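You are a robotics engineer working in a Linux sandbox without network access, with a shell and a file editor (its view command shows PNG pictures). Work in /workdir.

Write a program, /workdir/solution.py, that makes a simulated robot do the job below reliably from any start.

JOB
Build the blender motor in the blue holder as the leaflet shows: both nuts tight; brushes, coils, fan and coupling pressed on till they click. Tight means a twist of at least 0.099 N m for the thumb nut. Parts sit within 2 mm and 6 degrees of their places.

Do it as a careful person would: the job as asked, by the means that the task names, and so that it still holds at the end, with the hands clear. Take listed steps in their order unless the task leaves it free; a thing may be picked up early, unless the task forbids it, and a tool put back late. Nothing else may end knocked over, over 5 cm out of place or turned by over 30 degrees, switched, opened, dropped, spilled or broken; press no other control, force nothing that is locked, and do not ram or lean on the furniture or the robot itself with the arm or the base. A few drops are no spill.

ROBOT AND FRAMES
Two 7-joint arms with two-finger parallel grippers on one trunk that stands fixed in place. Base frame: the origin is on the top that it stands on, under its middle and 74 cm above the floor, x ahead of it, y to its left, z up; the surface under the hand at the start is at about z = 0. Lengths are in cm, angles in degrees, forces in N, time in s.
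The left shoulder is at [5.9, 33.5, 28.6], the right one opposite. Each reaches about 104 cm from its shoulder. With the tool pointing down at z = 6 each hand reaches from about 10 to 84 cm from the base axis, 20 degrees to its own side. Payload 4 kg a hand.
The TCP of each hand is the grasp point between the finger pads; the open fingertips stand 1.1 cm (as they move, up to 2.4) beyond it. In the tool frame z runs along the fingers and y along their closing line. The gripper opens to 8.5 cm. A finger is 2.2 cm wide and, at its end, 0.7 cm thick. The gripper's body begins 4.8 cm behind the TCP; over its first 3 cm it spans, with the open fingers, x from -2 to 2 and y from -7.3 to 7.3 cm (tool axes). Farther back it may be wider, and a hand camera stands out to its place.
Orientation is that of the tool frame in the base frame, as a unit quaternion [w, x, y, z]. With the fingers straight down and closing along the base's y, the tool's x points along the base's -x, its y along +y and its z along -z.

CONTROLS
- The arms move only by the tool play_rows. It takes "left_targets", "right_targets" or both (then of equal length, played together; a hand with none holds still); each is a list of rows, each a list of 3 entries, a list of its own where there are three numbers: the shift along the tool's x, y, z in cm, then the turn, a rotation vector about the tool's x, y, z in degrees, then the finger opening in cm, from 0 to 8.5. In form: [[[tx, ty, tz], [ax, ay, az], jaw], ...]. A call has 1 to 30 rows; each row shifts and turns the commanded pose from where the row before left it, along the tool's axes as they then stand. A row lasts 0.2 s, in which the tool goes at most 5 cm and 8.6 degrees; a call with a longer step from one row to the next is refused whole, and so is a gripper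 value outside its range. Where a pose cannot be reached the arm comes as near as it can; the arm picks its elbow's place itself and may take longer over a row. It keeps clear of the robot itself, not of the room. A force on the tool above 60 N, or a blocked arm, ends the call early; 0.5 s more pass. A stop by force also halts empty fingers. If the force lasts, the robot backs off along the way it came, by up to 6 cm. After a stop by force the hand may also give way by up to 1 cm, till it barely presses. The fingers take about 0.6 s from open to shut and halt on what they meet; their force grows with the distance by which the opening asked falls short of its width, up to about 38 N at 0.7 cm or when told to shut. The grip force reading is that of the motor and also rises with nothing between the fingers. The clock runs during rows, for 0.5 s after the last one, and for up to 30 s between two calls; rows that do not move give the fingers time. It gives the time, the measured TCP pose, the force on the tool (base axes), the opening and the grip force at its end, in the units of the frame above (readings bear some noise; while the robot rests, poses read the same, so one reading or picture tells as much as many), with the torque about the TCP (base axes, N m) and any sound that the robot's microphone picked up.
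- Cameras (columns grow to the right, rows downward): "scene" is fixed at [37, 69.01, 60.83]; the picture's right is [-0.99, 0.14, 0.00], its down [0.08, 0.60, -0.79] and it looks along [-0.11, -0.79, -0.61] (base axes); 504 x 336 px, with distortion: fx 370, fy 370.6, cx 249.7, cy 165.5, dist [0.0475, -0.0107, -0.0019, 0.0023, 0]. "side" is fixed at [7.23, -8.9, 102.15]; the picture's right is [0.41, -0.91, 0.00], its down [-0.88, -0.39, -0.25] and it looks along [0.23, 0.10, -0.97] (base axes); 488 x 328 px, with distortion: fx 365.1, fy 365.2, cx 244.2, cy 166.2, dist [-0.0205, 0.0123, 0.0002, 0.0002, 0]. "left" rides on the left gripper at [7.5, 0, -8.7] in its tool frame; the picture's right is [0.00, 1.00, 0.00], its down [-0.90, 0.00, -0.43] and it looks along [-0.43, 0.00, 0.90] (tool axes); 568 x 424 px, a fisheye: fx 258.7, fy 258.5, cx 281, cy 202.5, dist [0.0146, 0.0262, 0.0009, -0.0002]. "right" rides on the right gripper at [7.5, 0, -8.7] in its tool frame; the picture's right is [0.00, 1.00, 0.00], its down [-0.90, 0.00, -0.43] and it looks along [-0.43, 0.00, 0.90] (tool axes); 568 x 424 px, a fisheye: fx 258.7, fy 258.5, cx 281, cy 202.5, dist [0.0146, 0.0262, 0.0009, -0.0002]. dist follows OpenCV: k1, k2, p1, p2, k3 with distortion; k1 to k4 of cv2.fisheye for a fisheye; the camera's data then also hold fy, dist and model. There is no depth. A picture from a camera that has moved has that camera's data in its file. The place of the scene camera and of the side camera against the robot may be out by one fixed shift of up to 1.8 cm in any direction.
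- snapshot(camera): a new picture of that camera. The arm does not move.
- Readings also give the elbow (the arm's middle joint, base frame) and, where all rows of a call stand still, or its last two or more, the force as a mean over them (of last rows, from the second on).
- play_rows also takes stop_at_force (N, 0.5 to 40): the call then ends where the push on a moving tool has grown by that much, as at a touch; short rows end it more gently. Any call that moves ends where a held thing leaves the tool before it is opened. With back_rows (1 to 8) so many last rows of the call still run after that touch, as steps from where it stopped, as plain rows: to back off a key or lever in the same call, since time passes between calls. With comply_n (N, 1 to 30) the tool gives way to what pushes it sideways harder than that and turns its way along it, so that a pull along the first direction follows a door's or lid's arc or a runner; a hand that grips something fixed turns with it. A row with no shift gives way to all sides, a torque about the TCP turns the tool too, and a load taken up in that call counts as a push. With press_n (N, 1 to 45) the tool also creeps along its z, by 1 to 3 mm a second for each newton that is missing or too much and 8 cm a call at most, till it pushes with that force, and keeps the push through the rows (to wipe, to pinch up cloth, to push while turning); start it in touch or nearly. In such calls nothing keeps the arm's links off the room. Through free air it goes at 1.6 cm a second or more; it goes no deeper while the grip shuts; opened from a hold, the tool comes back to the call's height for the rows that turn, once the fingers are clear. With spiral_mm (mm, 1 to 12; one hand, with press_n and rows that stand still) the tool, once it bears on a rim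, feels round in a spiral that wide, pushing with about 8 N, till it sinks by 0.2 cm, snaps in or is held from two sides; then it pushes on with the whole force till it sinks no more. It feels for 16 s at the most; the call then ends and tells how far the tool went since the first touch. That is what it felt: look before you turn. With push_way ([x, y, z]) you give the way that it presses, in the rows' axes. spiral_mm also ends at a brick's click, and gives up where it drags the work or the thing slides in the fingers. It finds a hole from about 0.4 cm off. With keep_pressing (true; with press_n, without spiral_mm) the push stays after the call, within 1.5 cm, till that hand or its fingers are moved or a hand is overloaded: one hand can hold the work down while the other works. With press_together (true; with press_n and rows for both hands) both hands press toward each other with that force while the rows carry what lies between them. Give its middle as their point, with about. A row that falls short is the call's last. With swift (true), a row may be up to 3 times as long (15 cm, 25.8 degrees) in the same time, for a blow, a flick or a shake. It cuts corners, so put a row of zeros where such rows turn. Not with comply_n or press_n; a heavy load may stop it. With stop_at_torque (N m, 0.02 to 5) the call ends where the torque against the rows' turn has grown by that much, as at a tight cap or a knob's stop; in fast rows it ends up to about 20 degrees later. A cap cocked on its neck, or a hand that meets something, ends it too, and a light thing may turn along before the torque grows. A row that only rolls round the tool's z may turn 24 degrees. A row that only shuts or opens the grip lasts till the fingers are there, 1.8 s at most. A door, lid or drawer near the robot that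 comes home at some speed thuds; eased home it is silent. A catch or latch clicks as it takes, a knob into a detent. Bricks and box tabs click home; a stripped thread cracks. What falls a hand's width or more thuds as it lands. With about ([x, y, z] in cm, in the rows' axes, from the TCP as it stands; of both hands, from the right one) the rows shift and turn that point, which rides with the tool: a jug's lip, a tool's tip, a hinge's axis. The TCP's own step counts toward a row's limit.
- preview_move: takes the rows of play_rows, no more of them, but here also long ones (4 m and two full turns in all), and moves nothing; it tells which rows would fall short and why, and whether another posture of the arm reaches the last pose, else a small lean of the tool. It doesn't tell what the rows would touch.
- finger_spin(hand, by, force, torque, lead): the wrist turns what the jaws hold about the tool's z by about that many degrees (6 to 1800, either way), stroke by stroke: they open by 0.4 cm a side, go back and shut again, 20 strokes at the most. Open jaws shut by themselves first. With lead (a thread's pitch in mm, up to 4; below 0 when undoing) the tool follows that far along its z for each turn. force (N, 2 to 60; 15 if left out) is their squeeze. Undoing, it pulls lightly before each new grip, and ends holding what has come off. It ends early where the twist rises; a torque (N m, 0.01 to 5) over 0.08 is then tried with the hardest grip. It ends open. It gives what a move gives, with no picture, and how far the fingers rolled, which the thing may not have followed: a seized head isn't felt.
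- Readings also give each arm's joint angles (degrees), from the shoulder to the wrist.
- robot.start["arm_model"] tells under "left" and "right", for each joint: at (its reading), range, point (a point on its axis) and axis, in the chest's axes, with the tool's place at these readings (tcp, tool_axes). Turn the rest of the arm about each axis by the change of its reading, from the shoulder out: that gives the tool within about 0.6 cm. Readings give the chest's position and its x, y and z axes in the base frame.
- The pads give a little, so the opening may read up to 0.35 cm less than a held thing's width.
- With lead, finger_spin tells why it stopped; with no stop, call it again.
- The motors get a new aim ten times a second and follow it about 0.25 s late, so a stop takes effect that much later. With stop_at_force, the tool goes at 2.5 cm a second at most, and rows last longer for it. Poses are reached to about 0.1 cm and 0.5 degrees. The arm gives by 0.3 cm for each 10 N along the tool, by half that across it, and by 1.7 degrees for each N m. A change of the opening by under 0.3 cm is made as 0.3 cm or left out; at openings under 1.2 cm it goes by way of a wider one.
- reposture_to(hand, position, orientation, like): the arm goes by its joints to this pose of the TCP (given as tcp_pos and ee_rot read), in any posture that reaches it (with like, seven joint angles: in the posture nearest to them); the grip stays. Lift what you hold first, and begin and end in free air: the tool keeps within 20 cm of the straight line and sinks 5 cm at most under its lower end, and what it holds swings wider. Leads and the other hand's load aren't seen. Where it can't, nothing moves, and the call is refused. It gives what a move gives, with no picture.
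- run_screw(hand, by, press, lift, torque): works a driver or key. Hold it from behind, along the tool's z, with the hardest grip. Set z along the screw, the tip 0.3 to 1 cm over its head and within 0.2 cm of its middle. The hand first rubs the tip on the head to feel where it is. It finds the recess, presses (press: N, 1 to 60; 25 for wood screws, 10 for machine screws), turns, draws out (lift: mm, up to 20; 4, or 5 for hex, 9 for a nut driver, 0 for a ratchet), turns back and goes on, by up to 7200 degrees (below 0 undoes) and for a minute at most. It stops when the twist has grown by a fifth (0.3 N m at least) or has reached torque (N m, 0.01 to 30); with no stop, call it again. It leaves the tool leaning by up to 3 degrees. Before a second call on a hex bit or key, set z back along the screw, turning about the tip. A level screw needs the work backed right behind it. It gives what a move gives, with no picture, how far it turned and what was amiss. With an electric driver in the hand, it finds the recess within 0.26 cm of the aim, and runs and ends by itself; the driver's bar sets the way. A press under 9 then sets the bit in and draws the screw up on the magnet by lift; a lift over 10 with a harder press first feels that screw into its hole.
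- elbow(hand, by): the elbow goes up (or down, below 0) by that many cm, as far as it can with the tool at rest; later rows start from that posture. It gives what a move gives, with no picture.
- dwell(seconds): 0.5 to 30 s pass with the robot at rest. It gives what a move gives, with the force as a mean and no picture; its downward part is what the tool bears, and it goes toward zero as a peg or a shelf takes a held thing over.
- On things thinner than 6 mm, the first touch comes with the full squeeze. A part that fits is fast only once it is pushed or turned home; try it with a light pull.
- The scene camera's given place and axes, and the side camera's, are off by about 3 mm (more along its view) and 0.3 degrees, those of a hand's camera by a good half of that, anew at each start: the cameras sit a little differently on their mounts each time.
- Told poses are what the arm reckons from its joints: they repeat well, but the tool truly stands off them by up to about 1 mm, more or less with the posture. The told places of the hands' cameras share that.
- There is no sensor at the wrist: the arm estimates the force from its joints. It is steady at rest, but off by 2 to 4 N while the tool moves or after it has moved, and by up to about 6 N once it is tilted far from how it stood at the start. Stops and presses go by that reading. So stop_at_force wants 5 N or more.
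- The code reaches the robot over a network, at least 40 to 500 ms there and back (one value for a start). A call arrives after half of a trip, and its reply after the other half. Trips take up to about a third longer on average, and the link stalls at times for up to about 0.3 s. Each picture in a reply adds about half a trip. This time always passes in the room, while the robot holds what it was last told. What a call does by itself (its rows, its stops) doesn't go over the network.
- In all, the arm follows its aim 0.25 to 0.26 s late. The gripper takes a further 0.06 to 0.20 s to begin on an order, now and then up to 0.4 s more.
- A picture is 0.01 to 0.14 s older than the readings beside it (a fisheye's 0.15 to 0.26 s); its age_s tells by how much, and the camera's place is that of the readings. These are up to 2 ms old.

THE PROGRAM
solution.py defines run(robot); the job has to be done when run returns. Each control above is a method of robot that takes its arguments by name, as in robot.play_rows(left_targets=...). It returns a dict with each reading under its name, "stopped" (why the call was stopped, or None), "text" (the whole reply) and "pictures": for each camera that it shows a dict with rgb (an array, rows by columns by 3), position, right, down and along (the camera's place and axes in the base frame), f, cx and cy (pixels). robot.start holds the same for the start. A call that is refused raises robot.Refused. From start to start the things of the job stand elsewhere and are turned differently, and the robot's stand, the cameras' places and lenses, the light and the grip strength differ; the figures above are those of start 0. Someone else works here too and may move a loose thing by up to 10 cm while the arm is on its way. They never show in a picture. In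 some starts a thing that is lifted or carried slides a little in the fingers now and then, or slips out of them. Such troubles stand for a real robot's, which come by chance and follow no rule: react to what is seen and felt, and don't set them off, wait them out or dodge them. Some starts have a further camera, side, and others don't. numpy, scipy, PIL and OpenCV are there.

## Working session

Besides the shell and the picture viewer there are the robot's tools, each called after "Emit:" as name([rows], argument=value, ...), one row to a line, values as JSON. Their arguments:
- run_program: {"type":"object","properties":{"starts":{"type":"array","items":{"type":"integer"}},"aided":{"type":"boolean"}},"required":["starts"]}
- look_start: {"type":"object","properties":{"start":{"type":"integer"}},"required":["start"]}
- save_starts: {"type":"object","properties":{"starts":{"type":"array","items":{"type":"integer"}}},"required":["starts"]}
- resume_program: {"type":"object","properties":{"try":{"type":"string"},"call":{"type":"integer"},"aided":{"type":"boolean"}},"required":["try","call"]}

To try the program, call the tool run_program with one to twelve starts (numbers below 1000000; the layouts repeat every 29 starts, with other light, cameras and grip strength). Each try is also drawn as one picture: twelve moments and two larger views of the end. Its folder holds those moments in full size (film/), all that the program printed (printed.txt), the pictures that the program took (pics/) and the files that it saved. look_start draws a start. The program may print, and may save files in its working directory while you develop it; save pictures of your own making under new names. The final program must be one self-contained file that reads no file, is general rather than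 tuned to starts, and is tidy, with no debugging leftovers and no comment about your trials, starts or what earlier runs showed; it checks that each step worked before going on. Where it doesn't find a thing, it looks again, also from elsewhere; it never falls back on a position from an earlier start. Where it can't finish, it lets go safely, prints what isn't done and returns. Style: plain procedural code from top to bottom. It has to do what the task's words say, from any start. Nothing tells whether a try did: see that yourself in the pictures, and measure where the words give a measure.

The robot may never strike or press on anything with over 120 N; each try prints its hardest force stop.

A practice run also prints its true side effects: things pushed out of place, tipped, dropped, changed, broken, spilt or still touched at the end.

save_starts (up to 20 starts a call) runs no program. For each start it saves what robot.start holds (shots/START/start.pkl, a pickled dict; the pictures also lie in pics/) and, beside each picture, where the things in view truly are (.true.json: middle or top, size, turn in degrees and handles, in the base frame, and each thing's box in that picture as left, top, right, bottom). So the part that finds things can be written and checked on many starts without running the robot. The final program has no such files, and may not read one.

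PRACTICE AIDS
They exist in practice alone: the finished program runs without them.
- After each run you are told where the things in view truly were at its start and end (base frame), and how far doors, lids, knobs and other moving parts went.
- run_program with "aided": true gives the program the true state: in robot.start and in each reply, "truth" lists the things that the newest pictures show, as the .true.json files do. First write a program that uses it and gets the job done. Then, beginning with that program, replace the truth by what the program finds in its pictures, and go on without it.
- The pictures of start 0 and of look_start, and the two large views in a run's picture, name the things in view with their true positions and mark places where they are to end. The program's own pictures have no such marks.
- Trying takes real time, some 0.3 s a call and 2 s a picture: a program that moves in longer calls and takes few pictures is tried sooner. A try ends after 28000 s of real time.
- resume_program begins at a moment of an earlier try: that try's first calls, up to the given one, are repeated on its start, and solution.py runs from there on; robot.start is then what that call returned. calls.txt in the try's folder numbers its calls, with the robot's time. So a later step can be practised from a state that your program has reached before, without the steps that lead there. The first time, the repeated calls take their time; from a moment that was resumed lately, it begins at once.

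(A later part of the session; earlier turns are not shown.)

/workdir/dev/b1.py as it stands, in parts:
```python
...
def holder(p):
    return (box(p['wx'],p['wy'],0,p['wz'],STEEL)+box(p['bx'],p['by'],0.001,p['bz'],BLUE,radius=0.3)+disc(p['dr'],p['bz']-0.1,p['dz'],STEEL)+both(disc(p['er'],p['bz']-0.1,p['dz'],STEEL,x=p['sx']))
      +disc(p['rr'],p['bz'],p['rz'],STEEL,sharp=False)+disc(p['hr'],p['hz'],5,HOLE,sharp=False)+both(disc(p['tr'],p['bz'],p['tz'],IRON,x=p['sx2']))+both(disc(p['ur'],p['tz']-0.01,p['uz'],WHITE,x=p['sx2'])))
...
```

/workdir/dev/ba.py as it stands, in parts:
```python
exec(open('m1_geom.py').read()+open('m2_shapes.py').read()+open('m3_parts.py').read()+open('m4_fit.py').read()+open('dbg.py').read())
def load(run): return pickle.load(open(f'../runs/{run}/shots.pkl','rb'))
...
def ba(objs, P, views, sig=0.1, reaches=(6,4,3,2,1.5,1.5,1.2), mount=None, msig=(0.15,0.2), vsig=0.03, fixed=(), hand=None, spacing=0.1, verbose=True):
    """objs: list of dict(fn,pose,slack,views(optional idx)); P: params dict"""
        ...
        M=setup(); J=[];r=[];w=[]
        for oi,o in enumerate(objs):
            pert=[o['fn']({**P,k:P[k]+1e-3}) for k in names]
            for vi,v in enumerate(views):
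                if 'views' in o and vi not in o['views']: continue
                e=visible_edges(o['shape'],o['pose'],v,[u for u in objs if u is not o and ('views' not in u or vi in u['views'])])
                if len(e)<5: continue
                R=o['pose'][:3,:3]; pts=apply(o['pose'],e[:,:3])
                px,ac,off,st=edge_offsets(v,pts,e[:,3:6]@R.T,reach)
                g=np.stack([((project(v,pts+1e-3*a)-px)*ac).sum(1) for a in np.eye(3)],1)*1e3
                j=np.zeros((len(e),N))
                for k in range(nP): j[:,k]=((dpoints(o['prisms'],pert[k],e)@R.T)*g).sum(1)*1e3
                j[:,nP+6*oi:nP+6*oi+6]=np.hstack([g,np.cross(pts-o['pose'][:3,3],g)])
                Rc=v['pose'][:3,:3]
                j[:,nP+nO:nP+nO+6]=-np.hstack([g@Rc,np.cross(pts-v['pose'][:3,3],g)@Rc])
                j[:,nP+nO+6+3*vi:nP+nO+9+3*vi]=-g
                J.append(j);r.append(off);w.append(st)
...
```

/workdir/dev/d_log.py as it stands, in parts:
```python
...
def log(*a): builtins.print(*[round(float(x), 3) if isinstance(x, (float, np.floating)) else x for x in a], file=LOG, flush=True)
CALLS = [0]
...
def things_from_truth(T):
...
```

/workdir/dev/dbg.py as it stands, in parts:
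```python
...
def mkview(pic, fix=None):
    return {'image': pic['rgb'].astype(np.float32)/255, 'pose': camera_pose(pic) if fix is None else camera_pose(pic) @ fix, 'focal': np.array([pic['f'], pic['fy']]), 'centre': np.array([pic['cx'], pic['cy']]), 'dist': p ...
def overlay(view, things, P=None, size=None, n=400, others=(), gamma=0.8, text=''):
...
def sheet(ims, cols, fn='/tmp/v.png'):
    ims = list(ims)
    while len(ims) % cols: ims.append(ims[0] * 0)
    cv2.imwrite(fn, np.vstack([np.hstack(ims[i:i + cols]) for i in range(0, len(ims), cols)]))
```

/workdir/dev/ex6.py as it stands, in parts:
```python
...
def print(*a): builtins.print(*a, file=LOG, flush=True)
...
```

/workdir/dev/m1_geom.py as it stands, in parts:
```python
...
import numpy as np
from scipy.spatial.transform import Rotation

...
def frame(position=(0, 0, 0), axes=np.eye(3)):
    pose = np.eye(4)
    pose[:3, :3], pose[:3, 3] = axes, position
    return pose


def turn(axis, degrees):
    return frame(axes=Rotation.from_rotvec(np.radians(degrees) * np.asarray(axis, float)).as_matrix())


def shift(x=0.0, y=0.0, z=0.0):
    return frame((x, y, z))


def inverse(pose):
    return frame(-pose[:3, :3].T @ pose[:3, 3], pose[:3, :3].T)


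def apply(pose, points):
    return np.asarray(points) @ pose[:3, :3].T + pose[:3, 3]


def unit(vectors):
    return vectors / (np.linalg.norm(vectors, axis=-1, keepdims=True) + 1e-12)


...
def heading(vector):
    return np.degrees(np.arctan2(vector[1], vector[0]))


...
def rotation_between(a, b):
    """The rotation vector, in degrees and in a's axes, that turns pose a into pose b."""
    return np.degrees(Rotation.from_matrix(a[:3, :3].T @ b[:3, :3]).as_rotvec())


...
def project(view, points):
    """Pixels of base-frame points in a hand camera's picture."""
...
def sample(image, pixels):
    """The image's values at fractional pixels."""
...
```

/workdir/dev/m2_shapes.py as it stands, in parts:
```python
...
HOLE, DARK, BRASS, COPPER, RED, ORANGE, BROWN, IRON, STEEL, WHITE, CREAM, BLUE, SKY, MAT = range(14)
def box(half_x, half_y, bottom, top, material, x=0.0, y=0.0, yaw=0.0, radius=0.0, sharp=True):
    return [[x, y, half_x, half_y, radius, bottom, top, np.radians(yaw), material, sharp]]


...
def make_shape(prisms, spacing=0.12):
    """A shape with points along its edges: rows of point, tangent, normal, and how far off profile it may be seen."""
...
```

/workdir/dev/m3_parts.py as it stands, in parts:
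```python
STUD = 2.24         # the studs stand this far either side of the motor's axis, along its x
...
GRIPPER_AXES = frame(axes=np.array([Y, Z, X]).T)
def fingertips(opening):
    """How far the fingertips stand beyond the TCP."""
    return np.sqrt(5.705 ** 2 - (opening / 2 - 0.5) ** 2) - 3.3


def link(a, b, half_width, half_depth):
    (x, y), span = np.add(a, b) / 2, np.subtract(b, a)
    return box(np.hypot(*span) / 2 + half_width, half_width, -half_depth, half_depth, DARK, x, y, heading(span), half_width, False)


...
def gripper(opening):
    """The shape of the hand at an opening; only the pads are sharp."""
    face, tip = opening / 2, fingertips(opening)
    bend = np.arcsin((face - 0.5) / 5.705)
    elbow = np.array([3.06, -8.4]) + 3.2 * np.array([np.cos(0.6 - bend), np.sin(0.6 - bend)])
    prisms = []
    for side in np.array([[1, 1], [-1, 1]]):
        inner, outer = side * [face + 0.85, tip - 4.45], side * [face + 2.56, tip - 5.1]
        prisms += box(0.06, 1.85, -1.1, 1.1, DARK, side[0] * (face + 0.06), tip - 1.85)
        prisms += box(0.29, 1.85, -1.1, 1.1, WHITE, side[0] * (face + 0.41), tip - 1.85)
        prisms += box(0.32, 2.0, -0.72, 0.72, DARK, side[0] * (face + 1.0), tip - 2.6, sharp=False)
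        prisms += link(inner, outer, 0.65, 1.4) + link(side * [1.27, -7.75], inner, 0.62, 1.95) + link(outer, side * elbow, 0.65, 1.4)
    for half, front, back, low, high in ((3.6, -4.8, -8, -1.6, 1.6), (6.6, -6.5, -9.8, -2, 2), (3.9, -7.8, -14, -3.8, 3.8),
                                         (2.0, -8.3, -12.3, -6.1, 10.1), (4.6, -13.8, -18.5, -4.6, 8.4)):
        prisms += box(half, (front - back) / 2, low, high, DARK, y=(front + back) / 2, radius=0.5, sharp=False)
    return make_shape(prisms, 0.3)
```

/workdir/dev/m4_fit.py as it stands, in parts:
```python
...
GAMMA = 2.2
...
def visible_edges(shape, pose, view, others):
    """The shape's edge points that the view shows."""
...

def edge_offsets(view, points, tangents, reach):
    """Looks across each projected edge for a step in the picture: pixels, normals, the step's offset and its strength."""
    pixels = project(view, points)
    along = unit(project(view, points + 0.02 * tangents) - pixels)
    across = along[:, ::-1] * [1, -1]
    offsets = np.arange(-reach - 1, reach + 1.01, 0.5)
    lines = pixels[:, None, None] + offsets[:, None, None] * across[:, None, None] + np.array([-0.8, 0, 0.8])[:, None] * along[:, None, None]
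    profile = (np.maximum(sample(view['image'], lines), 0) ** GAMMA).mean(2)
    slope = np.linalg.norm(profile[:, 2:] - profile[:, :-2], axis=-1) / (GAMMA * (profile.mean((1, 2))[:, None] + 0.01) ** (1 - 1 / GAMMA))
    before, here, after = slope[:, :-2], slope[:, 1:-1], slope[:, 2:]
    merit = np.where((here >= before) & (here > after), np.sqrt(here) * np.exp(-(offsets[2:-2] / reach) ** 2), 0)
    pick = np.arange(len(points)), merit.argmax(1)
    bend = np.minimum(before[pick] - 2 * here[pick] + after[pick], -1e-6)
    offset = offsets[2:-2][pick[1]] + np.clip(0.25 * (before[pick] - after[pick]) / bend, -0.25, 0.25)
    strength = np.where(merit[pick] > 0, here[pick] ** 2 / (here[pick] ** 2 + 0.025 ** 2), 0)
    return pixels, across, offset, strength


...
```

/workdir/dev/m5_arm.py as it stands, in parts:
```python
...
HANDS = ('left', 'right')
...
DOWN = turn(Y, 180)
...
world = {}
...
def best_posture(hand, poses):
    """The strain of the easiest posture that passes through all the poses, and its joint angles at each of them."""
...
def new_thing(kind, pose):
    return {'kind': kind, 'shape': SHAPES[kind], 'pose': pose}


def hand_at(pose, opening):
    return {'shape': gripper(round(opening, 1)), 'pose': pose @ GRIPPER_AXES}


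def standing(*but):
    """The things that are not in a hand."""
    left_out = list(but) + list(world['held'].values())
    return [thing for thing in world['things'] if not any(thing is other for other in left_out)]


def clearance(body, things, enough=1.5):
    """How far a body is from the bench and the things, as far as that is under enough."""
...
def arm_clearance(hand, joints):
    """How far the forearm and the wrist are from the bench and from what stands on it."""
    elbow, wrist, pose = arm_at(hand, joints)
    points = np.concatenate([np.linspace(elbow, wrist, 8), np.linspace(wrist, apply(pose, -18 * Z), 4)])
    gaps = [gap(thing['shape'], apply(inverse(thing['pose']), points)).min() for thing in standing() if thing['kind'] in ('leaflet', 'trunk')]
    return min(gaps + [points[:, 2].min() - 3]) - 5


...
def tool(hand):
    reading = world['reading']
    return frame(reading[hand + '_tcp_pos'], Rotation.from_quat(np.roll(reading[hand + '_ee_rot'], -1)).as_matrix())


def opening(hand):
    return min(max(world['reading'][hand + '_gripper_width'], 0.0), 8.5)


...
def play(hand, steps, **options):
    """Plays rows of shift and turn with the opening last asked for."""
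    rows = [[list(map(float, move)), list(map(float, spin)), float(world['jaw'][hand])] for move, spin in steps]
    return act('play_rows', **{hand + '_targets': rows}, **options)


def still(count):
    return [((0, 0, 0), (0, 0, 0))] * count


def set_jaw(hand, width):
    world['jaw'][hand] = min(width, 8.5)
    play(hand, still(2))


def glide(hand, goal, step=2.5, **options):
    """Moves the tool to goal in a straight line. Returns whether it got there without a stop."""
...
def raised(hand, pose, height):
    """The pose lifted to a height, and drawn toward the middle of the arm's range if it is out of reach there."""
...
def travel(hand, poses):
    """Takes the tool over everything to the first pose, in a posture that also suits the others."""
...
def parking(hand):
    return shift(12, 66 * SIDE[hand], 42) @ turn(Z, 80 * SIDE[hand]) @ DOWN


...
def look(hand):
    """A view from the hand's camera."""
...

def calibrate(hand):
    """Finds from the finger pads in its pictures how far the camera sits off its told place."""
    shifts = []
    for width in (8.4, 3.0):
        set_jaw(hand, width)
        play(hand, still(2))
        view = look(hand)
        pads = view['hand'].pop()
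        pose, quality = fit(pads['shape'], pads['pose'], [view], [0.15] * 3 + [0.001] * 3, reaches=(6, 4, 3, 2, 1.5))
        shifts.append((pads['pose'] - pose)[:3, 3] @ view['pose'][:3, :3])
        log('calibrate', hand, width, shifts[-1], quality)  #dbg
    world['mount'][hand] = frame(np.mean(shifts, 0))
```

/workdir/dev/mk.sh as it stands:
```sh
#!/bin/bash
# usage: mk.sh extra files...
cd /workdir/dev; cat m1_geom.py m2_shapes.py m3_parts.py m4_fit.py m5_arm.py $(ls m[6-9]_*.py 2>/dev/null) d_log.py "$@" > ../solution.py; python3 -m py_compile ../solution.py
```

```bash
cd /workdir/dev; python3 - <<'E'
s=open('m4_fit.py').read()
a=s.index("def edge_offsets(")
s=s[:a]+'''def edge_profiles(view, points, tangents, reach):
    """Pixels and normals of edge points, and how steeply the picture changes across them, every half pixel."""
    pixels = project(view, points)
    along = unit(project(view, points + 0.02 * tangents) - pixels)
    across = along[:, ::-1] * [1, -1]
    offsets = np.arange(-reach - 1, reach + 1.01, 0.5)[:, None, None] * across[:, None, None]
    lines = pixels[:, None, None] + offsets + np.array([[-0.8], [0], [0.8]]) * along[:, None, None]
    light = (np.maximum(sample(view['image'], lines), 0) ** GAMMA).mean(2)
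    steepness = np.linalg.norm(light[:, 2:] - light[:, :-2], axis=-1)
    return pixels, across, steepness / (GAMMA * (light.mean((1, 2))[:, None] + 0.01) ** (1 - 1 / GAMMA))


def nearest_steps(profiles):
    """For each profile the offset in pixels of its likeliest step, and how clear that is."""
    before, here, after = profiles[:, :-2], profiles[:, 1:-1], profiles[:, 2:]
    offsets = (np.arange(here.shape[1]) - here.shape[1] // 2) / 2
    merit = np.where((here >= before) & (here > after), np.sqrt(here) * np.exp(-(offsets / offsets[-1]) ** 2), 0)
    pick = np.arange(len(profiles)), merit.argmax(1)
    bend = np.minimum(before[pick] - 2 * here[pick] + after[pick], -1e-6)
    offsets = offsets[pick[1]] + np.clip(0.25 * (before[pick] - after[pick]) / bend, -0.25, 0.25)
    return offsets, (merit[pick] > 0) * here[pick] ** 2 / (here[pick] ** 2 + 0.025 ** 2)


def best_trial(slopes, profiles, slack):
    """Of many small moves, the one that puts most edge points on steps."""
    stride, centre = len(slopes) // 500 + 1, profiles.shape[1] // 2
    slopes, profiles = slopes[::stride], profiles[::stride]
    peaks = np.pad((profiles / (maximum_filter1d(profiles, 7) + 0.025)) ** 2, ((0, 0), (1, 1)))
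    random, step = np.random.default_rng(0), np.zeros((1, 6))
    for spread in (1.3, 0.5, 0.2):
        trials = np.concatenate([step, np.repeat(step, 1500 // len(step), 0) + spread * slack * random.normal(size=(1500, 6))])
        columns = np.clip(np.rint(2 * trials @ slopes.T).astype(int) + centre + 1, 0, 2 * centre + 2)
        scores = peaks[np.arange(len(peaks)), columns].mean(1) - 0.004 * ((trials / slack) ** 2).sum(1)
        step = trials[np.argsort(-scores)[:10]]
    return step[0]


def fit(shape, pose, views, slack, others=(), reach=8, axes=np.eye(3)):
    """Moves the shape till its edges lie on those in the views. Returns the pose and the share of edges that match.

    slack tells how far it is expected to be off, along the given axes and then round them; reach is the same in pixels.
    """
    slack = np.concatenate([slack[:3], np.radians(slack[3:])]) + 1e-5
    pivot, start, total = apply(pose, shape['middle']), pose, np.zeros(6)
    for stage, reach in enumerate((reach, 2, 1.5, 1.5)):
        if stage < 2:
            seen = [(view, visible_edges(shape, pose, view, list(others))) for view in views]
            seen = [(view, edges) for view, edges in seen if len(edges) > 8]
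            if not seen:
                return start, 0.0
        slopes, profiles = [], []
        for view, edges in seen:
            points = apply(pose, edges[:, :3])
            pixels, across, profile = edge_profiles(view, points, edges[:, 3:6] @ pose[:3, :3].T, reach)
            gradient = np.stack([((project(view, points + 1e-3 * axis) - pixels) * across).sum(1) for axis in axes.T], 1) * 1e3
            slopes.append(np.hstack([gradient, np.cross((points - pivot) @ axes, gradient)]))
            profiles.append(profile)
        slopes, profiles = np.concatenate(slopes), np.concatenate(profiles)
        if stage == 0:
            step = best_trial(slopes, profiles, slack)
        else:
            (offsets, clear), step = nearest_steps(profiles), np.zeros(6)
            for scale in reach * np.array([0.6, 0.4, 0.3, 0.3]):
                weighted = slopes.T * clear / (1 + ((offsets - slopes @ step) / scale) ** 2) ** 2
                step = np.linalg.solve(weighted @ slopes + np.diag(slack ** -2), weighted @ offsets - total / slack ** 2)
        total += step
        pose = frame(pivot + axes @ total[:3]) @ turn(axes @ total[3:], np.degrees(1)) @ frame(-pivot) @ start
    return pose, np.mean(clear * np.exp(-((offsets - slopes @ step) / 0.8) ** 2))


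'''
open('m4_fit.py','w').write(s)
s=open('m1_geom.py').read()
s=s.replace("from scipy.spatial","from scipy.ndimage import maximum_filter1d\nfrom scipy.spatial")
open('m1_geom.py','w').write(s)
s=open('ba.py').read()
s=s.replace("px,ac,off,st=edge_offsets(v,pts,e[:,3:6]@R.T,reach)","px,ac,prof=edge_profiles(v,pts,e[:,3:6]@R.T,reach); off,st=nearest_steps(prof)")
open('ba.py','w').write(s)
s=open('m5_arm.py').read()
s=s.replace("[0.15] * 3 + [0.001] * 3, reaches=(6, 4, 3, 2, 1.5))","[0.12] * 3 + [0] * 3, reach=10)")
open('m5_arm.py','w').write(s)
E
cat > b6.py <<'E'
exec(open('ba.py').read())
import time
out=[];ims=[]
for s in range(29):
    d=pickle.load(open(f'../shots/{s}/start.pkl','rb'))
    for h in ('left','right'):
        v=mkview(d['pictures'][h]); T=frame(d[h+'_tcp_pos'],Rotation.from_quat(np.roll(d[h+'_ee_rot'],-1)).as_matrix())@GRIPPER_AXES
        t=time.time(); p,q=fit(gripper(8.5),T,[v],[0.12]*3+[0]*3,reach=10); t=time.time()-t
        out.append(np.r_[(T-p)[:3,3]@v['pose'][:3,:3],q])
        if len(ims)<8 and s%3==0 and h=='left':
            for y in (-4.6,4.6): ims.append(overlay(v,[dict(shape=gripper(8.5),pose=p)],apply(T,[y,-0.8,0.5]),5,400,gamma=0.6))
out=np.array(out); print(out.T, out.mean(0), out.std(0), t); sheet(ims,4)
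E
python3 b6.py
```

```text
[[-0.217  0.079 -0.106  0.128 -0.073  0.032 -0.044  0.226  0.069 -0.107 -0.048  0.29  -0.145  0.18   0.019  0.057  0.017 -0.033 -0.077  0.02   0.049  0.075 -0.078
  -0.182 -0.008 -0.027  0.155  0.012  0.114  0.093 -0.003 -0.095 -0.171  0.04   0.102  0.044 -0.077  0.062  0.067  0.032  0.088 -0.03  -0.052 -0.071  0.08  -0.033
   0.067  0.034  0.087  0.097  0.003  0.209 -0.042  0.112 -0.027 -0.039 -0.101  0.137]
 [ 0.107  0.017  0.235  0.168  0.09  -0.093  0.144 -0.133 -0.086  0.032  0.158 -0.108  0.209 -0.065  0.141  0.024  0.3   -0.018  0.124  0.182  0.102  0.181  0.036
   0.147 -0.029  0.218  0.239  0.253  0.062  0.194 -0.015 -0.019  0.176  0.246  0.122 -0.059  0.19  -0.024  0.146 -0.022  0.008 -0.085  0.1    0.189  0.002  0.096
  -0.017  0.059  0.152  0.135  0.117  0.098  0.094  0.153  0.208 -0.005  0.257  0.229]
 [-0.043  0.158  0.112  0.052 -0.093  0.138 -0.022  0.142 -0.172 -0.096  0.117 -0.011  0.335  0.28  -0.136  0.271  0.257 -0.011  0.195  0.167  0.051  0.231  0.028
  -0.119  0.115 -0.203  0.008  0.045  0.023 -0.342 -0.011 -0.22   0.19   0.222  0.093  0.26  -0.05  -0.186 -0.003  0.297  0.297  0.056  0.013  0.268 -0.251  0.396
  -0.176  0.28   0.093 -0.139  0.211  0.33   0.401 -0.205  0.143  0.067 -0.021  0.147]
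 [ 0.572  0.567  0.536  0.547  0.496  0.554  0.516  0.493  0.407  0.603  0.524  0.52   0.527  0.553  0.526  0.51   0.524  0.515  0.514  0.528  0.548  0.553  0.451
   0.463  0.587  0.568  0.515  0.515  0.538  0.533  0.571  0.541  0.497  0.472  0.495  0.527  0.501  0.512  0.514  0.532  0.504  0.51   0.514  0.52   0.543  0.524
   0.378  0.494  0.526  0.549  0.513  0.518  0.56   0.561  0.58   0.562  0.524  0.5  ]] [0.017 0.092 0.069 0.523] [0.101 0.108 0.176 0.038] 0.014503955841064453
```

View /tmp/v.png

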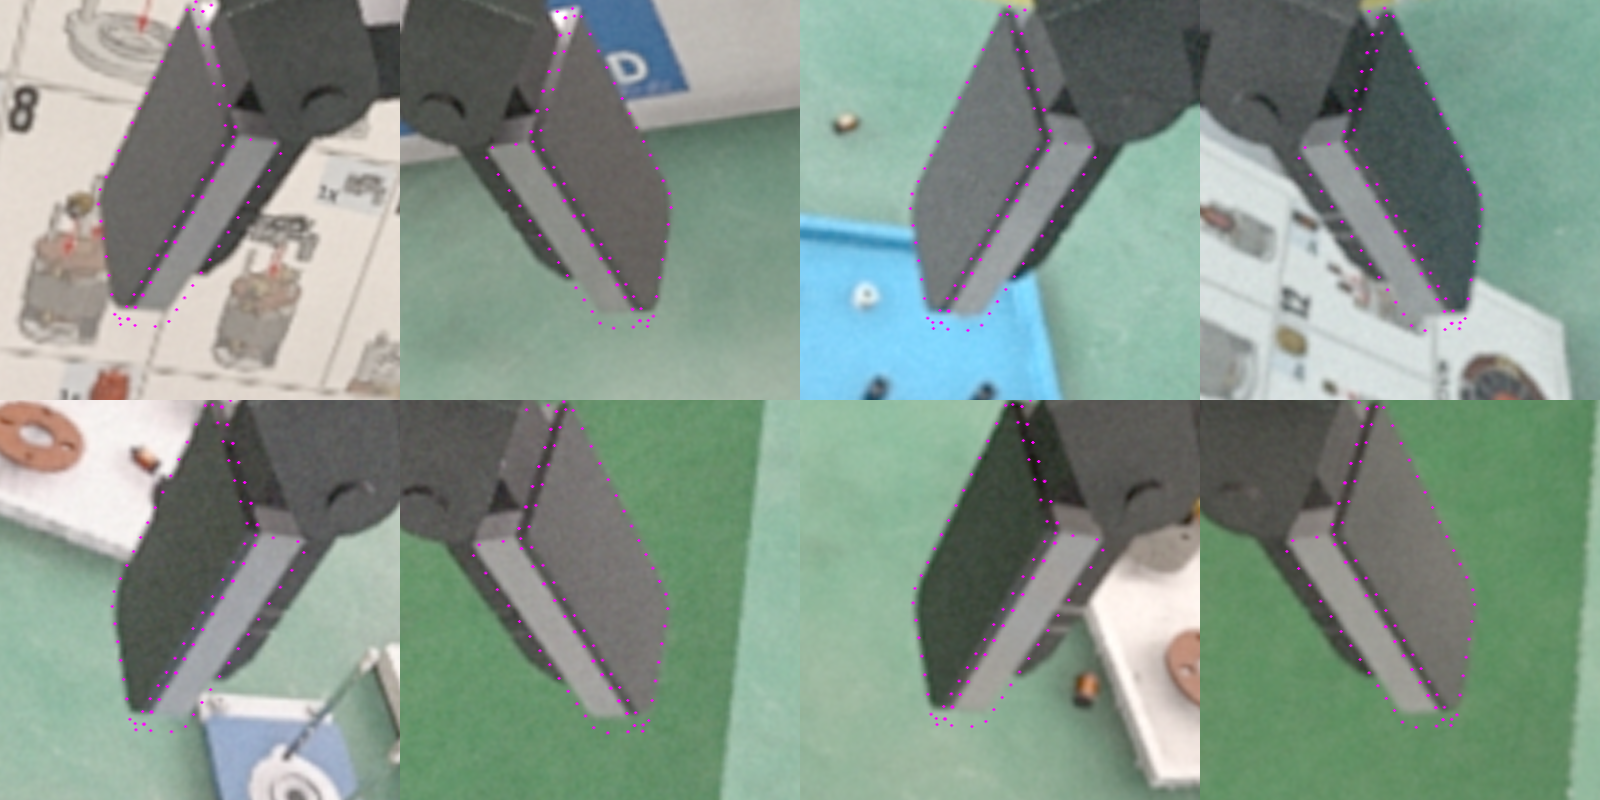

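```bash
cd /workdir/dev; cat > b6.py <<'E'
exec(open('ba.py').read())
def padfn(w):
    def f(p):
        face,tip=w/2+p['f'],fingertips(w); s=[]
        for side in (1,-1):
            s+=box(p['g']/2,(p['b']-p['t'])/2,-p['x'],p['x'],DARK,side*(face+p['g']/2),tip-(p['b']+p['t'])/2)
            s+=box(p['w']/2,(p['b']-p['t'])/2,-p['x'],p['x'],WHITE,side*(face+p['g']+p['w']/2),tip-(p['b']+p['t'])/2)
            s+=box(1.3,1.5,-1.4,0.75,DARK,side*(face+1.5),tip-5.0,sharp=False)
        return s
    return f
P=dict(f=0,g=0.12,w=0.55,x=1.1,t=0.35,b=3.7)
V=[]
for s in range(29):
    d=pickle.load(open(f'../shots/{s}/start.pkl','rb'))
    for h in ('left','right'):
        v=mkview(d['pictures'][h]); T=frame(d[h+'_tcp_pos'],Rotation.from_quat(np.roll(d[h+'_ee_rot'],-1)).as_matrix())@GRIPPER_AXES
        v['pose']=inverse(T)@v['pose']; v['p0']=v['pose'].copy(); V.append(v)
print(np.mean([v['p0'] for v in V],0), np.std([v['p0'] for v in V],0))
for it in range(5):
    S=make_shape(padfn(8.5)(P),0.1); out=[]
    for v in V:
        v['pose']=v['p0']; p,q=fit(S,np.eye(4),[v],[0.12]*3+[0]*3,reach=10); v['pose']=inverse(p)@v['p0']; out.append(np.r_[-p[:3,3]@v['p0'][:3,:3],q])
    out=np.array(out); print(out.mean(0),out.std(0))
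    m=np.mean([v['pose'][:3,3]-v['p0'][:3,3] for v in V],0)
    if it>0:
        for v in V: v['pose']=frame(-m*[0,1,0])@v['pose']
        P['t']+=m[1]; P['b']+=m[1]
    P,_=ba([dict(fn=padfn(8.5),pose=np.eye(4),slack=[1e-4]*6)],P,V,sig=0.1,reaches=(2,1.5),msig=(1e-4,1e-4),vsig=0.05,verbose=False,fixed=('x',))
    print(m,{k:round(x,3) for k,x in P.items()})
sheet([overlay(v,[dict(shape=S,pose=np.eye(4))],np.array([y,-0.8,0.5]),5,400,gamma=0.6) for v in V[0:12:6] for y in (-4.6,4.6)],4)
E
python3 b6.py
```

```text
[[ 1.     0.     0.    -0.   ]
 [ 0.    -0.431  0.903 -8.738]
 [ 0.    -0.903 -0.431  7.51 ]
 [ 0.     0.     0.     1.   ]] [[0.    0.001 0.001 0.053]
 [0.001 0.001 0.    0.043]
 [0.001 0.    0.001 0.05 ]
 [0.    0.    0.    0.   ]]
[0.018 0.097 0.039 0.523] [0.101 0.108 0.138 0.049]
[ 0.018 -0.006 -0.105] {'f': np.float64(-0.015), 'g': np.float64(0.162), 'w': np.float64(0.485), 'x': 1.1, 't': np.float64(0.295), 'b': np.float64(3.673)}
[0.021 0.068 0.031 0.734] [0.102 0.124 0.141 0.071]
[ 0.021 -0.001 -0.075] {'f': np.float64(-0.006), 'g': np.float64(0.164), 'w': np.float64(0.486), 'x': 1.1, 't': np.float64(0.26), 'b': np.float64(3.658)}
[ 0.022  0.095 -0.06   0.702] [0.103 0.131 0.119 0.069]
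[ 0.022 -0.095 -0.06 ] {'f': np.float64(-0.001), 'g': np.float64(0.166), 'w': np.float64(0.487), 'x': 1.1, 't': np.float64(0.075), 'b': np.float64(3.56)}
[0.017 0.042 0.039 0.719] [0.102 0.111 0.135 0.06 ]
[ 0.017  0.017 -0.055] {'f': np.float64(0.002), 'g': np.float64(0.165), 'w': np.float64(0.487), 'x': 1.1, 't': np.float64(0.064), 'b': np.float64(3.576)}
[ 0.018  0.091 -0.072  0.694] [0.102 0.112 0.177 0.037]
[ 0.018 -0.104 -0.052] {'f': np.float64(0.004), 'g': np.float64(0.166), 'w': np.float64(0.488), 'x': 1.1, 't': np.float64(-0.043), 'b': np.float64(3.464)}
```

View /tmp/v.png

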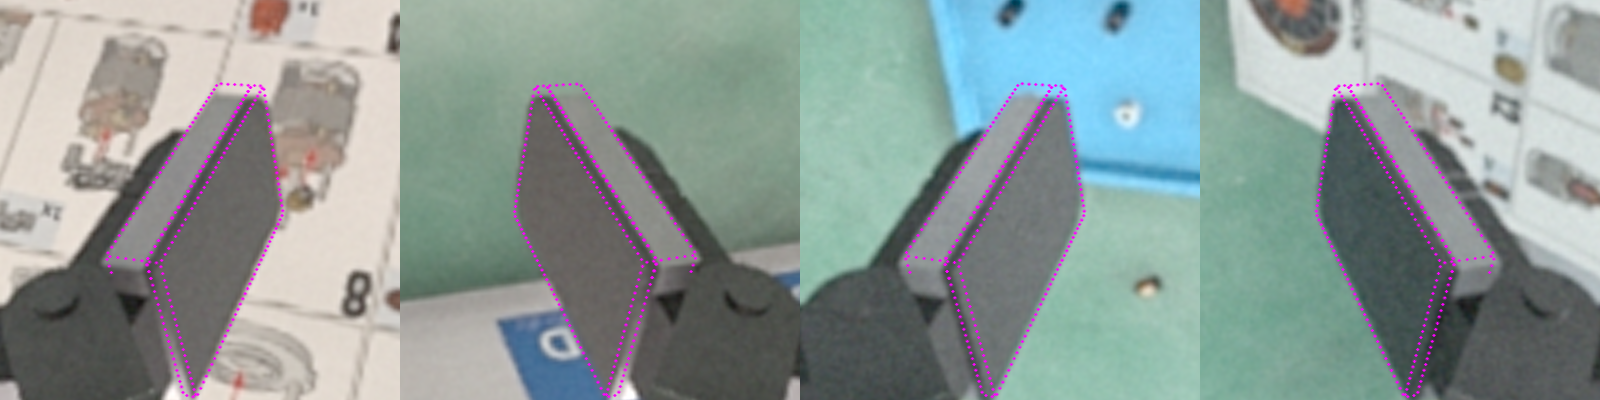

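```bash
cd /workdir/dev; cat > b6.py <<'E'
exec(open('ba.py').read())
PAD_AXES=frame(axes=np.array([Z,X,Y]).T)
def padfn(w):
    def f(p):
        face,tip=w/2+p['f'],fingertips(w)+p['t']; s=[]
        for side in (1,-1):
            for a,b,m in ((0,p['g'],DARK),(p['g'],p['g']+p['w'],WHITE)):
                lo,hi=sorted([side*(face+a),side*(face+b)])
                s+=box(1.0,p['x'],lo,hi,m,tip-1.0,radius=p['r'])+box(1.2,p['x'],lo,hi,m,tip-p['b']+1.2)
            lo,hi=sorted([side*(face+0.3),side*(face+2.5)])
            s+=box(1.5,1.05,lo,hi,DARK,tip-5.0,-0.3,sharp=False)
        return s
    return f
P=dict(f=0,g=0.165,w=0.487,x=1.1,t=0.0,b=3.7,r=0.5)
V=[]
for s in range(29):
    d=pickle.load(open(f'../shots/{s}/start.pkl','rb'))
    for h in ('left','right'):
        v=mkview(d['pictures'][h]); T=frame(d[h+'_tcp_pos'],Rotation.from_quat(np.roll(d[h+'_ee_rot'],-1)).as_matrix())@PAD_AXES
        v['pose']=inverse(T)@v['pose']; v['p0']=v['pose'].copy(); V.append(v)
if __name__=='__main__':
  for it in range(4):
    S=make_shape(padfn(8.5)(P),0.1); out=[]
    for v in V:
        v['pose']=v['p0']; p,q=fit(S,np.eye(4),[v],[0.12]*3+[0]*3,reach=10); v['pose']=inverse(p)@v['p0']; out.append(np.r_[-p[:3,3],q,v['p0'][:3,3],v['pose'][:3,3]])
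    out=np.array(out); print(out.mean(0),out.std(0))
    P,_=ba([dict(fn=padfn(8.5),pose=np.eye(4),slack=[1e-4]*6)],P,V,sig=0.1,reaches=(2,1.5),msig=(1e-4,1e-4),vsig=0.05,verbose=False,fixed=('t','f'))
    print({k:round(float(x),3) for k,x in P.items()})
  sheet([overlay(v,[dict(shape=S,pose=np.eye(4))],np.array([-0.8,0.5,y]),5,400,gamma=0.6) for v in V[0:12:6] for y in (-4.6,4.6)],4)
E
python3 b6.py
```

```text
[-0.032 -0.056  0.017  0.779 -8.738  7.51  -0.    -8.77   7.454  0.017] [0.166 0.129 0.102 0.072 0.043 0.05  0.053 0.169 0.127 0.091]
{'f': 0.0, 'g': 0.165, 'w': 0.487, 'x': 1.1, 't': 0.0, 'b': 3.73, 'r': 0.485}
[-0.054 -0.056  0.017  0.794 -8.738  7.51  -0.    -8.792  7.454  0.017] [0.17  0.129 0.102 0.074 0.043 0.05  0.053 0.174 0.126 0.091]
{'f': 0.0, 'g': 0.165, 'w': 0.487, 'x': 1.1, 't': 0.0, 'b': 3.736, 'r': 0.495}
[-0.057 -0.056  0.018  0.787 -8.738  7.51  -0.    -8.796  7.454  0.017] [0.156 0.129 0.102 0.081 0.043 0.05  0.053 0.157 0.127 0.091]
{'f': 0.0, 'g': 0.165, 'w': 0.487, 'x': 1.1, 't': 0.0, 'b': 3.738, 'r': 0.498}
[-0.058 -0.056  0.017  0.791 -8.738  7.51  -0.    -8.796  7.454  0.017] [0.165 0.129 0.102 0.077 0.043 0.05  0.053 0.168 0.126 0.091]
{'f': 0.0, 'g': 0.165, 'w': 0.487, 'x': 1.1, 't': 0.0, 'b': 3.739, 'r': 0.498}
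```

View /tmp/v.png

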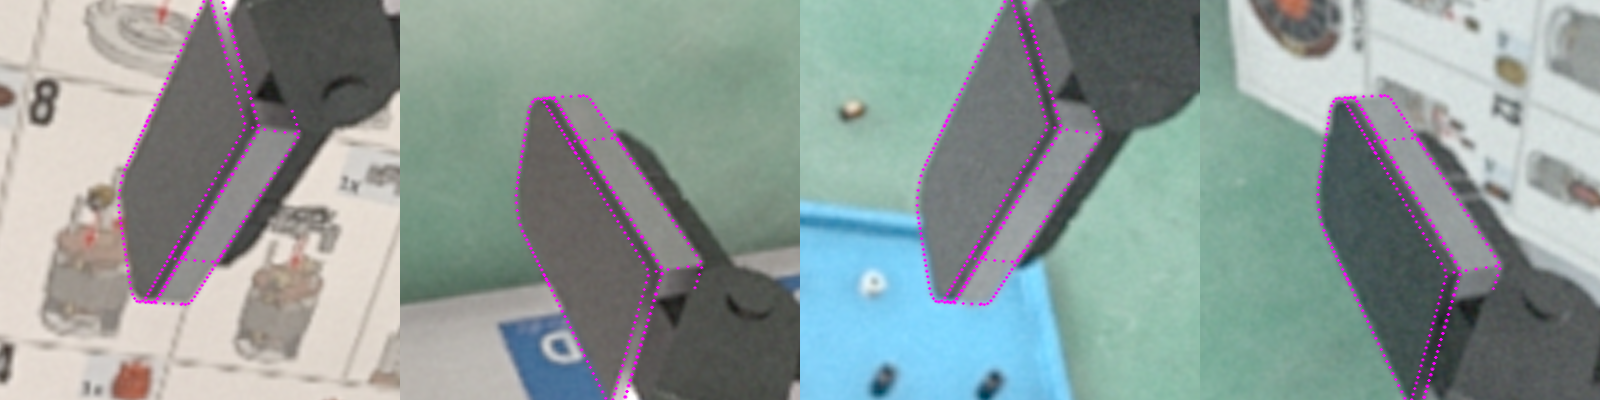

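```bash
cd /workdir/dev; python3 - <<'E'
s=open('m3_parts.py').read()
s=s.replace('''        prisms += box(0.06, 1.85, -1.1, 1.1, DARK, side[0] * (face + 0.06), tip - 1.85)
        prisms += box(0.29, 1.85, -1.1, 1.1, WHITE, side[0] * (face + 0.41), tip - 1.85)
        prisms += box(0.32, 2.0, -0.72, 0.72, DARK, side[0] * (face + 1.0), tip - 2.6, sharp=False)
''','''        prisms += box(0.34, 1.87, -1.1, 1.1, WHITE, side[0] * (face + 0.34), tip - 1.87)
        prisms += box(0.32, 2.0, -0.72, 0.72, DARK, side[0] * (face + 1.0), tip - 2.6)
''').replace(", half_width, False)",", half_width)").replace("radius=0.5, sharp=False)\n    return make_shape(prisms, 0.3)\n",'''radius=0.5)
    return make_shape(prisms, 0.3)


def pads(opening):
    """The finger pads in detail, as the hand's camera sees them: the shape's x, y, z are the tool's z, x, y."""
    prisms, tip = [], fingertips(opening)
    for side in (1, -1):
        rubber, backing, knuckle = (sorted(side * (opening / 2 + np.array(layer))) for layer in ((0, 0.165), (0.165, 0.65), (0.3, 2.5)))
        for layer, material in ((rubber, DARK), (backing, WHITE)):
            prisms += box(1.0, 1.1, *layer, material, tip - 1.0, radius=0.5) + box(1.2, 1.1, *layer, material, tip - 2.54)
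        prisms += box(1.5, 1.05, *knuckle, DARK, tip - 5.0, -0.3, sharp=False)
    return make_shape(prisms)
''').replace('"""The shape of the hand at an opening; only the pads are sharp."""','"""The shape of the hand at an opening."""')
open('m3_parts.py','w').write(s)
s=open('m5_arm.py').read()
a=s.index("def calibrate(")
s=s[:a]+'''def calibrate(hand):
    """Finds from the finger pads in its pictures how far the camera sits off its told place."""
    shifts = []
    for width in (7.0, 5.0, 3.0):
        set_jaw(hand, width)
        view = {**look(hand), 'hand': []}
        told = tool(hand) @ inverse(GRIPPER_AXES)
        seen, quality = fit(pads(opening(hand)), told, [view], [0.14] * 3 + [0] * 3, reach=12)
        shifts.append((told - seen)[:3, 3] @ view['pose'][:3, :3])
        log('calibrate', hand, width, shifts[-1], quality)  #dbg
    world['mount'][hand] = frame(np.median(shifts, 0))


'''
open('m5_arm.py','w').write(s)
E
cat > m7_grasp.py <<'E'
# ---------------------------------------------------------------- choosing a grip

# Where a part can be gripped: the turn of the closing line from its y axis, its width there, and the faces that the pads
# meet, as half their breadth, their bottom and their top. The first grip is the one to fit it with.
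GRIPS = {
    'bearing': [(0, 2.1, 0, 0, 0.75)],
    'long spacer': [(0, 1.14, 0, 0, 2.0)],
    'short spacer': [(0, 1.12, 0, 0, 1.0)],
    'stator': [(0, 4.7, 1.0, 1.4, 3.4), (90, 5.6, 0, 1.4, 3.4)],
    'rotor': [(0, 0.8, 0, 7.9, 9.85), (0, 2.86, 0, 2.4, 5.1)],
    'plate': [(0, 5.7, 0, 0, 0.4), (90, 5.7, 0, 0, 0.4)],
    'brush': [(90, 1.2, 0.7, 0.5, 1.6), (0, 1.7, 0.5, 0.4, 1.6)],
    'bridge': [(0, 5.6, 0.7, 1.4, 1.9), (90, 5.76, 0, 0.4, 1.9)],
    'nut': [(0, 1.32, 0, 0.3, 1.4)],
    'coil': [(0, 1.2, 0, 0.4, 2.1)],
    'fan': [(0, 4.4, 0, 0, 1.0)],
    'coupling': [(0, 2.0, 0, 0, 1.05)],
}
TWO_FOLD = ('stator', 'plate', 'brush', 'bridge')
PLAY = 0.9          # by how much the fingers stand wider than a part that they go round
BACK_OFF = 6.0      # how far from a part the hand begins its approach


def twins(kind):
    """The turns that leave a part looking the same."""
    return [turn(Z, yaw) for yaw in range(0, 360, 180 if kind in TWO_FOLD else 30 if kind == 'fan' else 15)]


def holds(grip, tilt, offset):
    """The tool's poses in the part's frame, from a deep bite to a shallow one, each with the share of the faces that it covers."""
    yaw, width, breadth, bottom, top = grip
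    centred = turn(Z, yaw) @ shift(z=(bottom + top) / 2) @ turn(Y, tilt) @ DOWN
    across, up = np.meshgrid(np.linspace(-breadth, breadth, 5), np.linspace(bottom, top, 15))
    faces = apply(inverse(centred) @ turn(Z, yaw), np.column_stack([across.ravel(), 0 * up.ravel(), up.ravel()]))
    options = []
    for bite in np.arange(min(faces[:, 2].max(), 1.2) + 0.24, -0.8, -0.12):
        covered = (faces[:, 2] < bite) & (np.abs(faces[:, 0] - offset) < 1.1)
        if covered.mean() > 0.3:
            options.append((centred @ shift(offset, 0, bite - fingertips(width)), covered.mean()))
    return options


def approach(pose):
    return [pose @ shift(z=-BACK_OFF), pose]


def hand_fits(pose, width, things, rise):
    """Whether the fingers can close round a part at this pose, and get there or away along rise."""
    checks = ((0, width), (0, width + PLAY + 0.2), (1, width + PLAY + 0.2), (2.5, width + PLAY), (BACK_OFF, width + PLAY))
    return all(clearance(hand_at(frame(rise * back) @ pose, wide), things, 0.11) > 0.1 for back, wide in checks)


def best_stance(hand, places, options, width, things, bound):
    """Of the places of a part, the cheapest for the hand to hold it at: its cost, the place and the deepest hold that fits."""
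    strains = []
    for place in places:
        strain, joints = best_posture(hand, approach(place @ options[0][0]))
        strains.append(strain if strain < bound and arm_clearance(hand, joints[-1]) > 1 else np.inf)
    best = bound, None, None
    for index in np.argsort(strains):
        for depth, (hold, covered) in enumerate(options):
            cost, pose = strains[index] + 3 * (1 - covered), places[index] @ hold
            if cost >= best[0]:
                break
            if hand_fits(pose, width, things, -pose[:3, 2]):
                best = cost, places[index], depth
                break
    return best


def plan_move(part, goals, grips, tilts):
    """The best way to take the part from where it lies to one of the goals with one grip, or None."""
    things, best, plan = standing(part), 30.0, None
    starts = [part['pose'] @ twin for twin in twins(part['kind'])]
    ways = [(2 * index + cost + 1.5 * abs(offset), grip, tilt, offset) for index, grip in enumerate(grips)
            for tilt, cost in tilts for offset in (0, -0.4, 0.4, -0.75, 0.75)]
    for cost, grip, tilt, offset in sorted(ways):
        options = holds(grip, tilt, offset)
        if cost >= best or not options:
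            continue
        level = [start for start in starts if abs((start @ options[0][0])[2, 1]) < 0.55 and (start @ options[0][0])[2, 2] < -0.45]
        flattest = min([abs((start @ options[0][0])[2, 1]) for start in level], default=0)
        level = [start for start in level if abs((start @ options[0][0])[2, 1]) < flattest + 0.1]
        for hand in HANDS:
            first, start, depth = best_stance(hand, level, options, grip[1], things, best - cost)
            if start is None:
                continue
            second, goal, shallower = best_stance(hand, goals, options[depth:], grip[1], things, best - cost - first)
            if goal is not None:
                best = cost + first + second
                plan = {'hand': hand, 'start': start, 'goal': goal, 'hold': options[depth + shallower][0], 'width': grip[1]}
                plan['dbg'] = (best, tilt, offset, options[depth + shallower][1])  #dbg
    log('plan', part['kind'], plan and (plan['hand'], np.array(plan['dbg']), 'yaws', round(heading((plan['start'] @ plan['hold'])[:3, 0])), round(heading((plan['goal'] @ plan['hold'])[:3, 0]))))  #dbg
    return plan


E
cat > e1.py <<'E'
UPRIGHT = [(0, 0)] + [(s * t, t / 6) for t in (12, 22, 32) for s in (1, -1)]
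def two_views(hand, pose, side=4.0):
    views = []
    for p in (pose @ shift(y=side), pose):
        glide(hand, p); views.append(look(hand))
    return views
def refit(thing, views, slack, reach=8):
    old = thing['pose']
    thing['pose'], q = fit(thing['shape'], old, views, slack, [t for t in world['things'] if t is not thing], reach)
    log('fit', thing['kind'], [v['id'] for v in views], thing['pose'][:3, 3], 'moved', (thing['pose'] - old)[:3, 3], rotation_between(old, thing['pose']), 'q', q)
    with open('fits.pkl', 'ab') as f: pickle.dump((thing['kind'], [v['id'] for v in views], thing['pose'], q), f)
    return q
def take(part, plan):
    hand = plan['hand']; part['pose'] = plan['start']
    spin = 3 if part['kind'] in TWO_FOLD + ('fan', 'coupling') else 0
    travel(hand, approach(part['pose'] @ plan['hold']))
    set_jaw(hand, plan['width'] + PLAY)
    views = two_views(hand, approach(part['pose'] @ plan['hold'])[0] @ shift(z=1.5))
    refit(part, views, [0.15, 0.15, 0.08, 0, 0, spin])
    glide(hand, part['pose'] @ plan['hold'], stop_at_force=8)
    views.append(look(hand))
    refit(part, views, [0.05, 0.05, 0.08, 0, 0, spin / 3], 4)
    set_jaw(hand, 0)
    part['in hand'] = inverse(tool(hand)) @ part['pose']; world['held'][hand] = part
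    log('in hand', part['in hand'][:3, 3], 'planned', inverse(plan['hold'])[:3, 3])
    glide(hand, shift(z=4) @ world['aim'][hand], 1.5)
    in_hand(hand, look(hand))
def in_hand(hand, view):
    part = world['held'][hand]; old = part['in hand']
    pose, q = fit(part['shape'], view['tool'] @ old, [view], [0.06, 0.06, 0.02, 0.3, 0.5, 0.5 if part['kind'] in TWO_FOLD else 0], standing(), 5, view['tool'][:3, :3])
    part['in hand'] = inverse(view['tool']) @ pose; part['pose'] = pose
    log('in hand', view['id'], part['in hand'][:3, 3], 'moved', (part['in hand'] - old)[:3, 3], rotation_between(old, part['in hand']), 'q', q)
    with open('fits.pkl', 'ab') as f: pickle.dump((part['kind'], [view['id']], pose, q), f)
def put(part, plan, local, mouth, drop, error=(0, 0)):
    hand = plan['hand']; holder = world['holder']
    local = inverse(holder['pose']) @ shift(z=-drop) @ plan['goal']
    at = lambda h: shift(error[0], error[1], h) @ holder['pose'] @ local @ inverse(part['in hand'])
    top = max(mouth + 1.0, 11.0 - local[2, 3] if part['kind'] == 'bearing' else 0)
    travel(hand, [at(top + 1), at(drop)])
    views = two_views(hand, at(top))
    in_hand(hand, views[-1])
    refit(holder, views, [0.15, 0.15, 0.1, 0.1, 0.1, 0.5])
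    glide(hand, at(mouth + 0.4))
    for attempt in range(4):
        done = glide(hand, at(drop), 0.5, stop_at_force=5)
        left = (part['pose'] - holder['pose'] @ local)[:3, 3]
        log('left', left)
        if done or left[2] < drop + 0.15: break
        play(hand, still(5), press_n=8, spiral_mm=3)
        world['aim'][hand] = frame(tool(hand)[:3, 3], world['aim'][hand][:3, :3])
        log('after spiral', (part['pose'] - holder['pose'] @ local)[:3, 3])
    look(hand)
    set_jaw(hand, plan['width'] + 0.7); world['held'][hand] = None
    part['pose'] = holder['pose'] @ local
    look(hand)
    glide(hand, at(top))
    refit(part, [look(hand)], [0.1, 0.1, 0.1, 0.5, 0.5, 0.5])
    log('truth', [(t['name'], t['centre'], t['foot_top_z'], t['tilt']) for t in world['reading'].get('truth', []) if np.hypot(*(np.array(t['centre'][:2]) - holder['pose'][:2, 3])) < 4])
def step(kind, local, mouth, drop, error=(0, 0)):
    part = [t for t in world['things'] if t['kind'] == kind and not t.get('done')][0]
    goals = [shift(z=drop) @ world['holder']['pose'] @ local @ twin for twin in twins(kind)]
    t = time.time(); plan = plan_move(part, goals, GRIPS[kind][:1], UPRIGHT); log('planning took', time.time() - t)
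    take(part, plan); put(part, plan, local, mouth, drop, error); part['done'] = True
    pickle.dump({k: v for k, v in world.items() if k != 'robot'}, open('world%d.pkl' % CALLS[0], 'wb'))
def begin(robot):
    world.update(robot=robot, reading=robot.start, held=dict.fromkeys(HANDS), jaw=dict.fromkeys(HANDS, 8.5), mount={h: np.eye(4) for h in HANDS})
    world['aim'] = {h: tool(h) for h in HANDS}
    T = things_from_truth(robot.start['truth'])
    world['holder'] = new_thing('holder', shift(50, -5))
    BT, WT = shift(70.3, -9.45) @ turn(Z, -16), shift(23.95, -3.98) @ turn(Z, -0.55)
    world['things'] = T + [new_thing('trunk', frame()), world['holder'], new_thing('stand', shift(49.68, 7.89) @ turn(Z, -1.8)), new_thing('blue tray', BT), new_thing('white tray', WT),
        new_thing('fan', WT @ shift(5, 4.75, 0.4)), new_thing('coupling', BT @ shift(6.45, 6.15, 0.4)), new_thing('leaflet', shift(50, 31, 14) @ turn(X, 60))]
    for h in HANDS:
        glide(h, raised(h, tool(h), 42))
    for h in HANDS:
        travel(h, [parking(h)])
        calibrate(h)
def run(robot):
    begin(robot)
    step('bearing', shift(z=1.4), 0.6, 0.45)
    step('long spacer', shift(STUD, 0, 1.32), 8.55, 0.6)
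    step('long spacer', shift(-STUD, 0, 1.32), 8.55, 0.6)
    step('stator', shift(z=2.72), 6.55, 0)
E
./mk.sh e1.py
```

```text
(no output)
```

Emit:
run_program(starts=[11], aided=true)

```text
start 11: the program ran to its end; ended at 201 s after 124 calls; force stops 0; side effects: none; picture: runs/011_start11/film.png
truly, at the start (base frame, cm): wound stator middle [19.0, -8.7, 2.5], turned -1.0 degrees; wound rotor middle [49.7, 7.9, 6.7], turned -2.0 degrees; brush plate middle [29.0, -8.8, 1.3], turned -1.0 degrees; bridge bracket middle [19.1, 0.8, 1.6], turned -1.0 degrees; shaft bearing middle [62.3, -13.7, 0.8], turned -16.0 degrees; long spacer middle [68.6, -15.5, 1.4], turned -16.0 degrees; short spacer middle [74.8, -17.3, 0.9], turned -16.0 degrees; shaft bearing middle [64.0, -7.7, 0.8], turned -16.0 degrees; long spacer middle [70.3, -9.5, 1.4], turned -16.0 degrees; short spacer middle [76.5, -11.3, 0.9], turned -16.0 degrees; thumb nut middle [65.8, -1.7, 1.1], turned -16.0 degrees; carbon brush middle [28.1, 25.1, 0.6], turned 63.0 degrees; choke coil middle [26.2, 5.2, 1.4], turned -105.0 degrees; thumb nut middle [72.0, -3.5, 1.1], turned -16.0 degrees; carbon brush middle [69.8, 7.4, 0.6], turned -95.0 degrees; choke coil middle [52.3, 1.5, 0.6], turned -1.0 degrees
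truly, at the end (base frame, cm): wound stator middle [50.0, -5.0, 4.4], turned -1.0 degrees; wound rotor middle [49.7, 7.9, 6.7], turned -2.0 degrees; brush plate middle [29.0, -8.8, 1.3], turned -1.0 degrees; bridge bracket middle [19.1, 0.8, 1.6], turned -1.0 degrees; shaft bearing middle [50.0, -5.0, 1.5], turned -31.0 degrees; long spacer middle [52.3, -5.0, 2.1], turned -10.0 degrees; short spacer middle [74.8, -17.3, 0.9], turned -16.0 degrees; shaft bearing middle [64.0, -7.7, 0.8], turned -16.0 degrees; long spacer middle [47.8, -5.0, 2.1], turned 1.0 degrees; short spacer middle [76.5, -11.3, 0.9], turned -16.0 degrees; thumb nut middle [65.8, -1.8, 1.1], turned -16.0 degrees; carbon brush middle [28.1, 25.1, 0.6], turned 63.0 degrees; choke coil middle [26.1, 5.2, 1.4], turned -108.0 degrees; thumb nut middle [72.0, -3.5, 1.1], turned -16.0 degrees; carbon brush middle [69.8, 7.4, 0.6], turned -95.0 degrees; choke coil middle [52.3, 1.5, 0.6], turned -1.0 degrees
```

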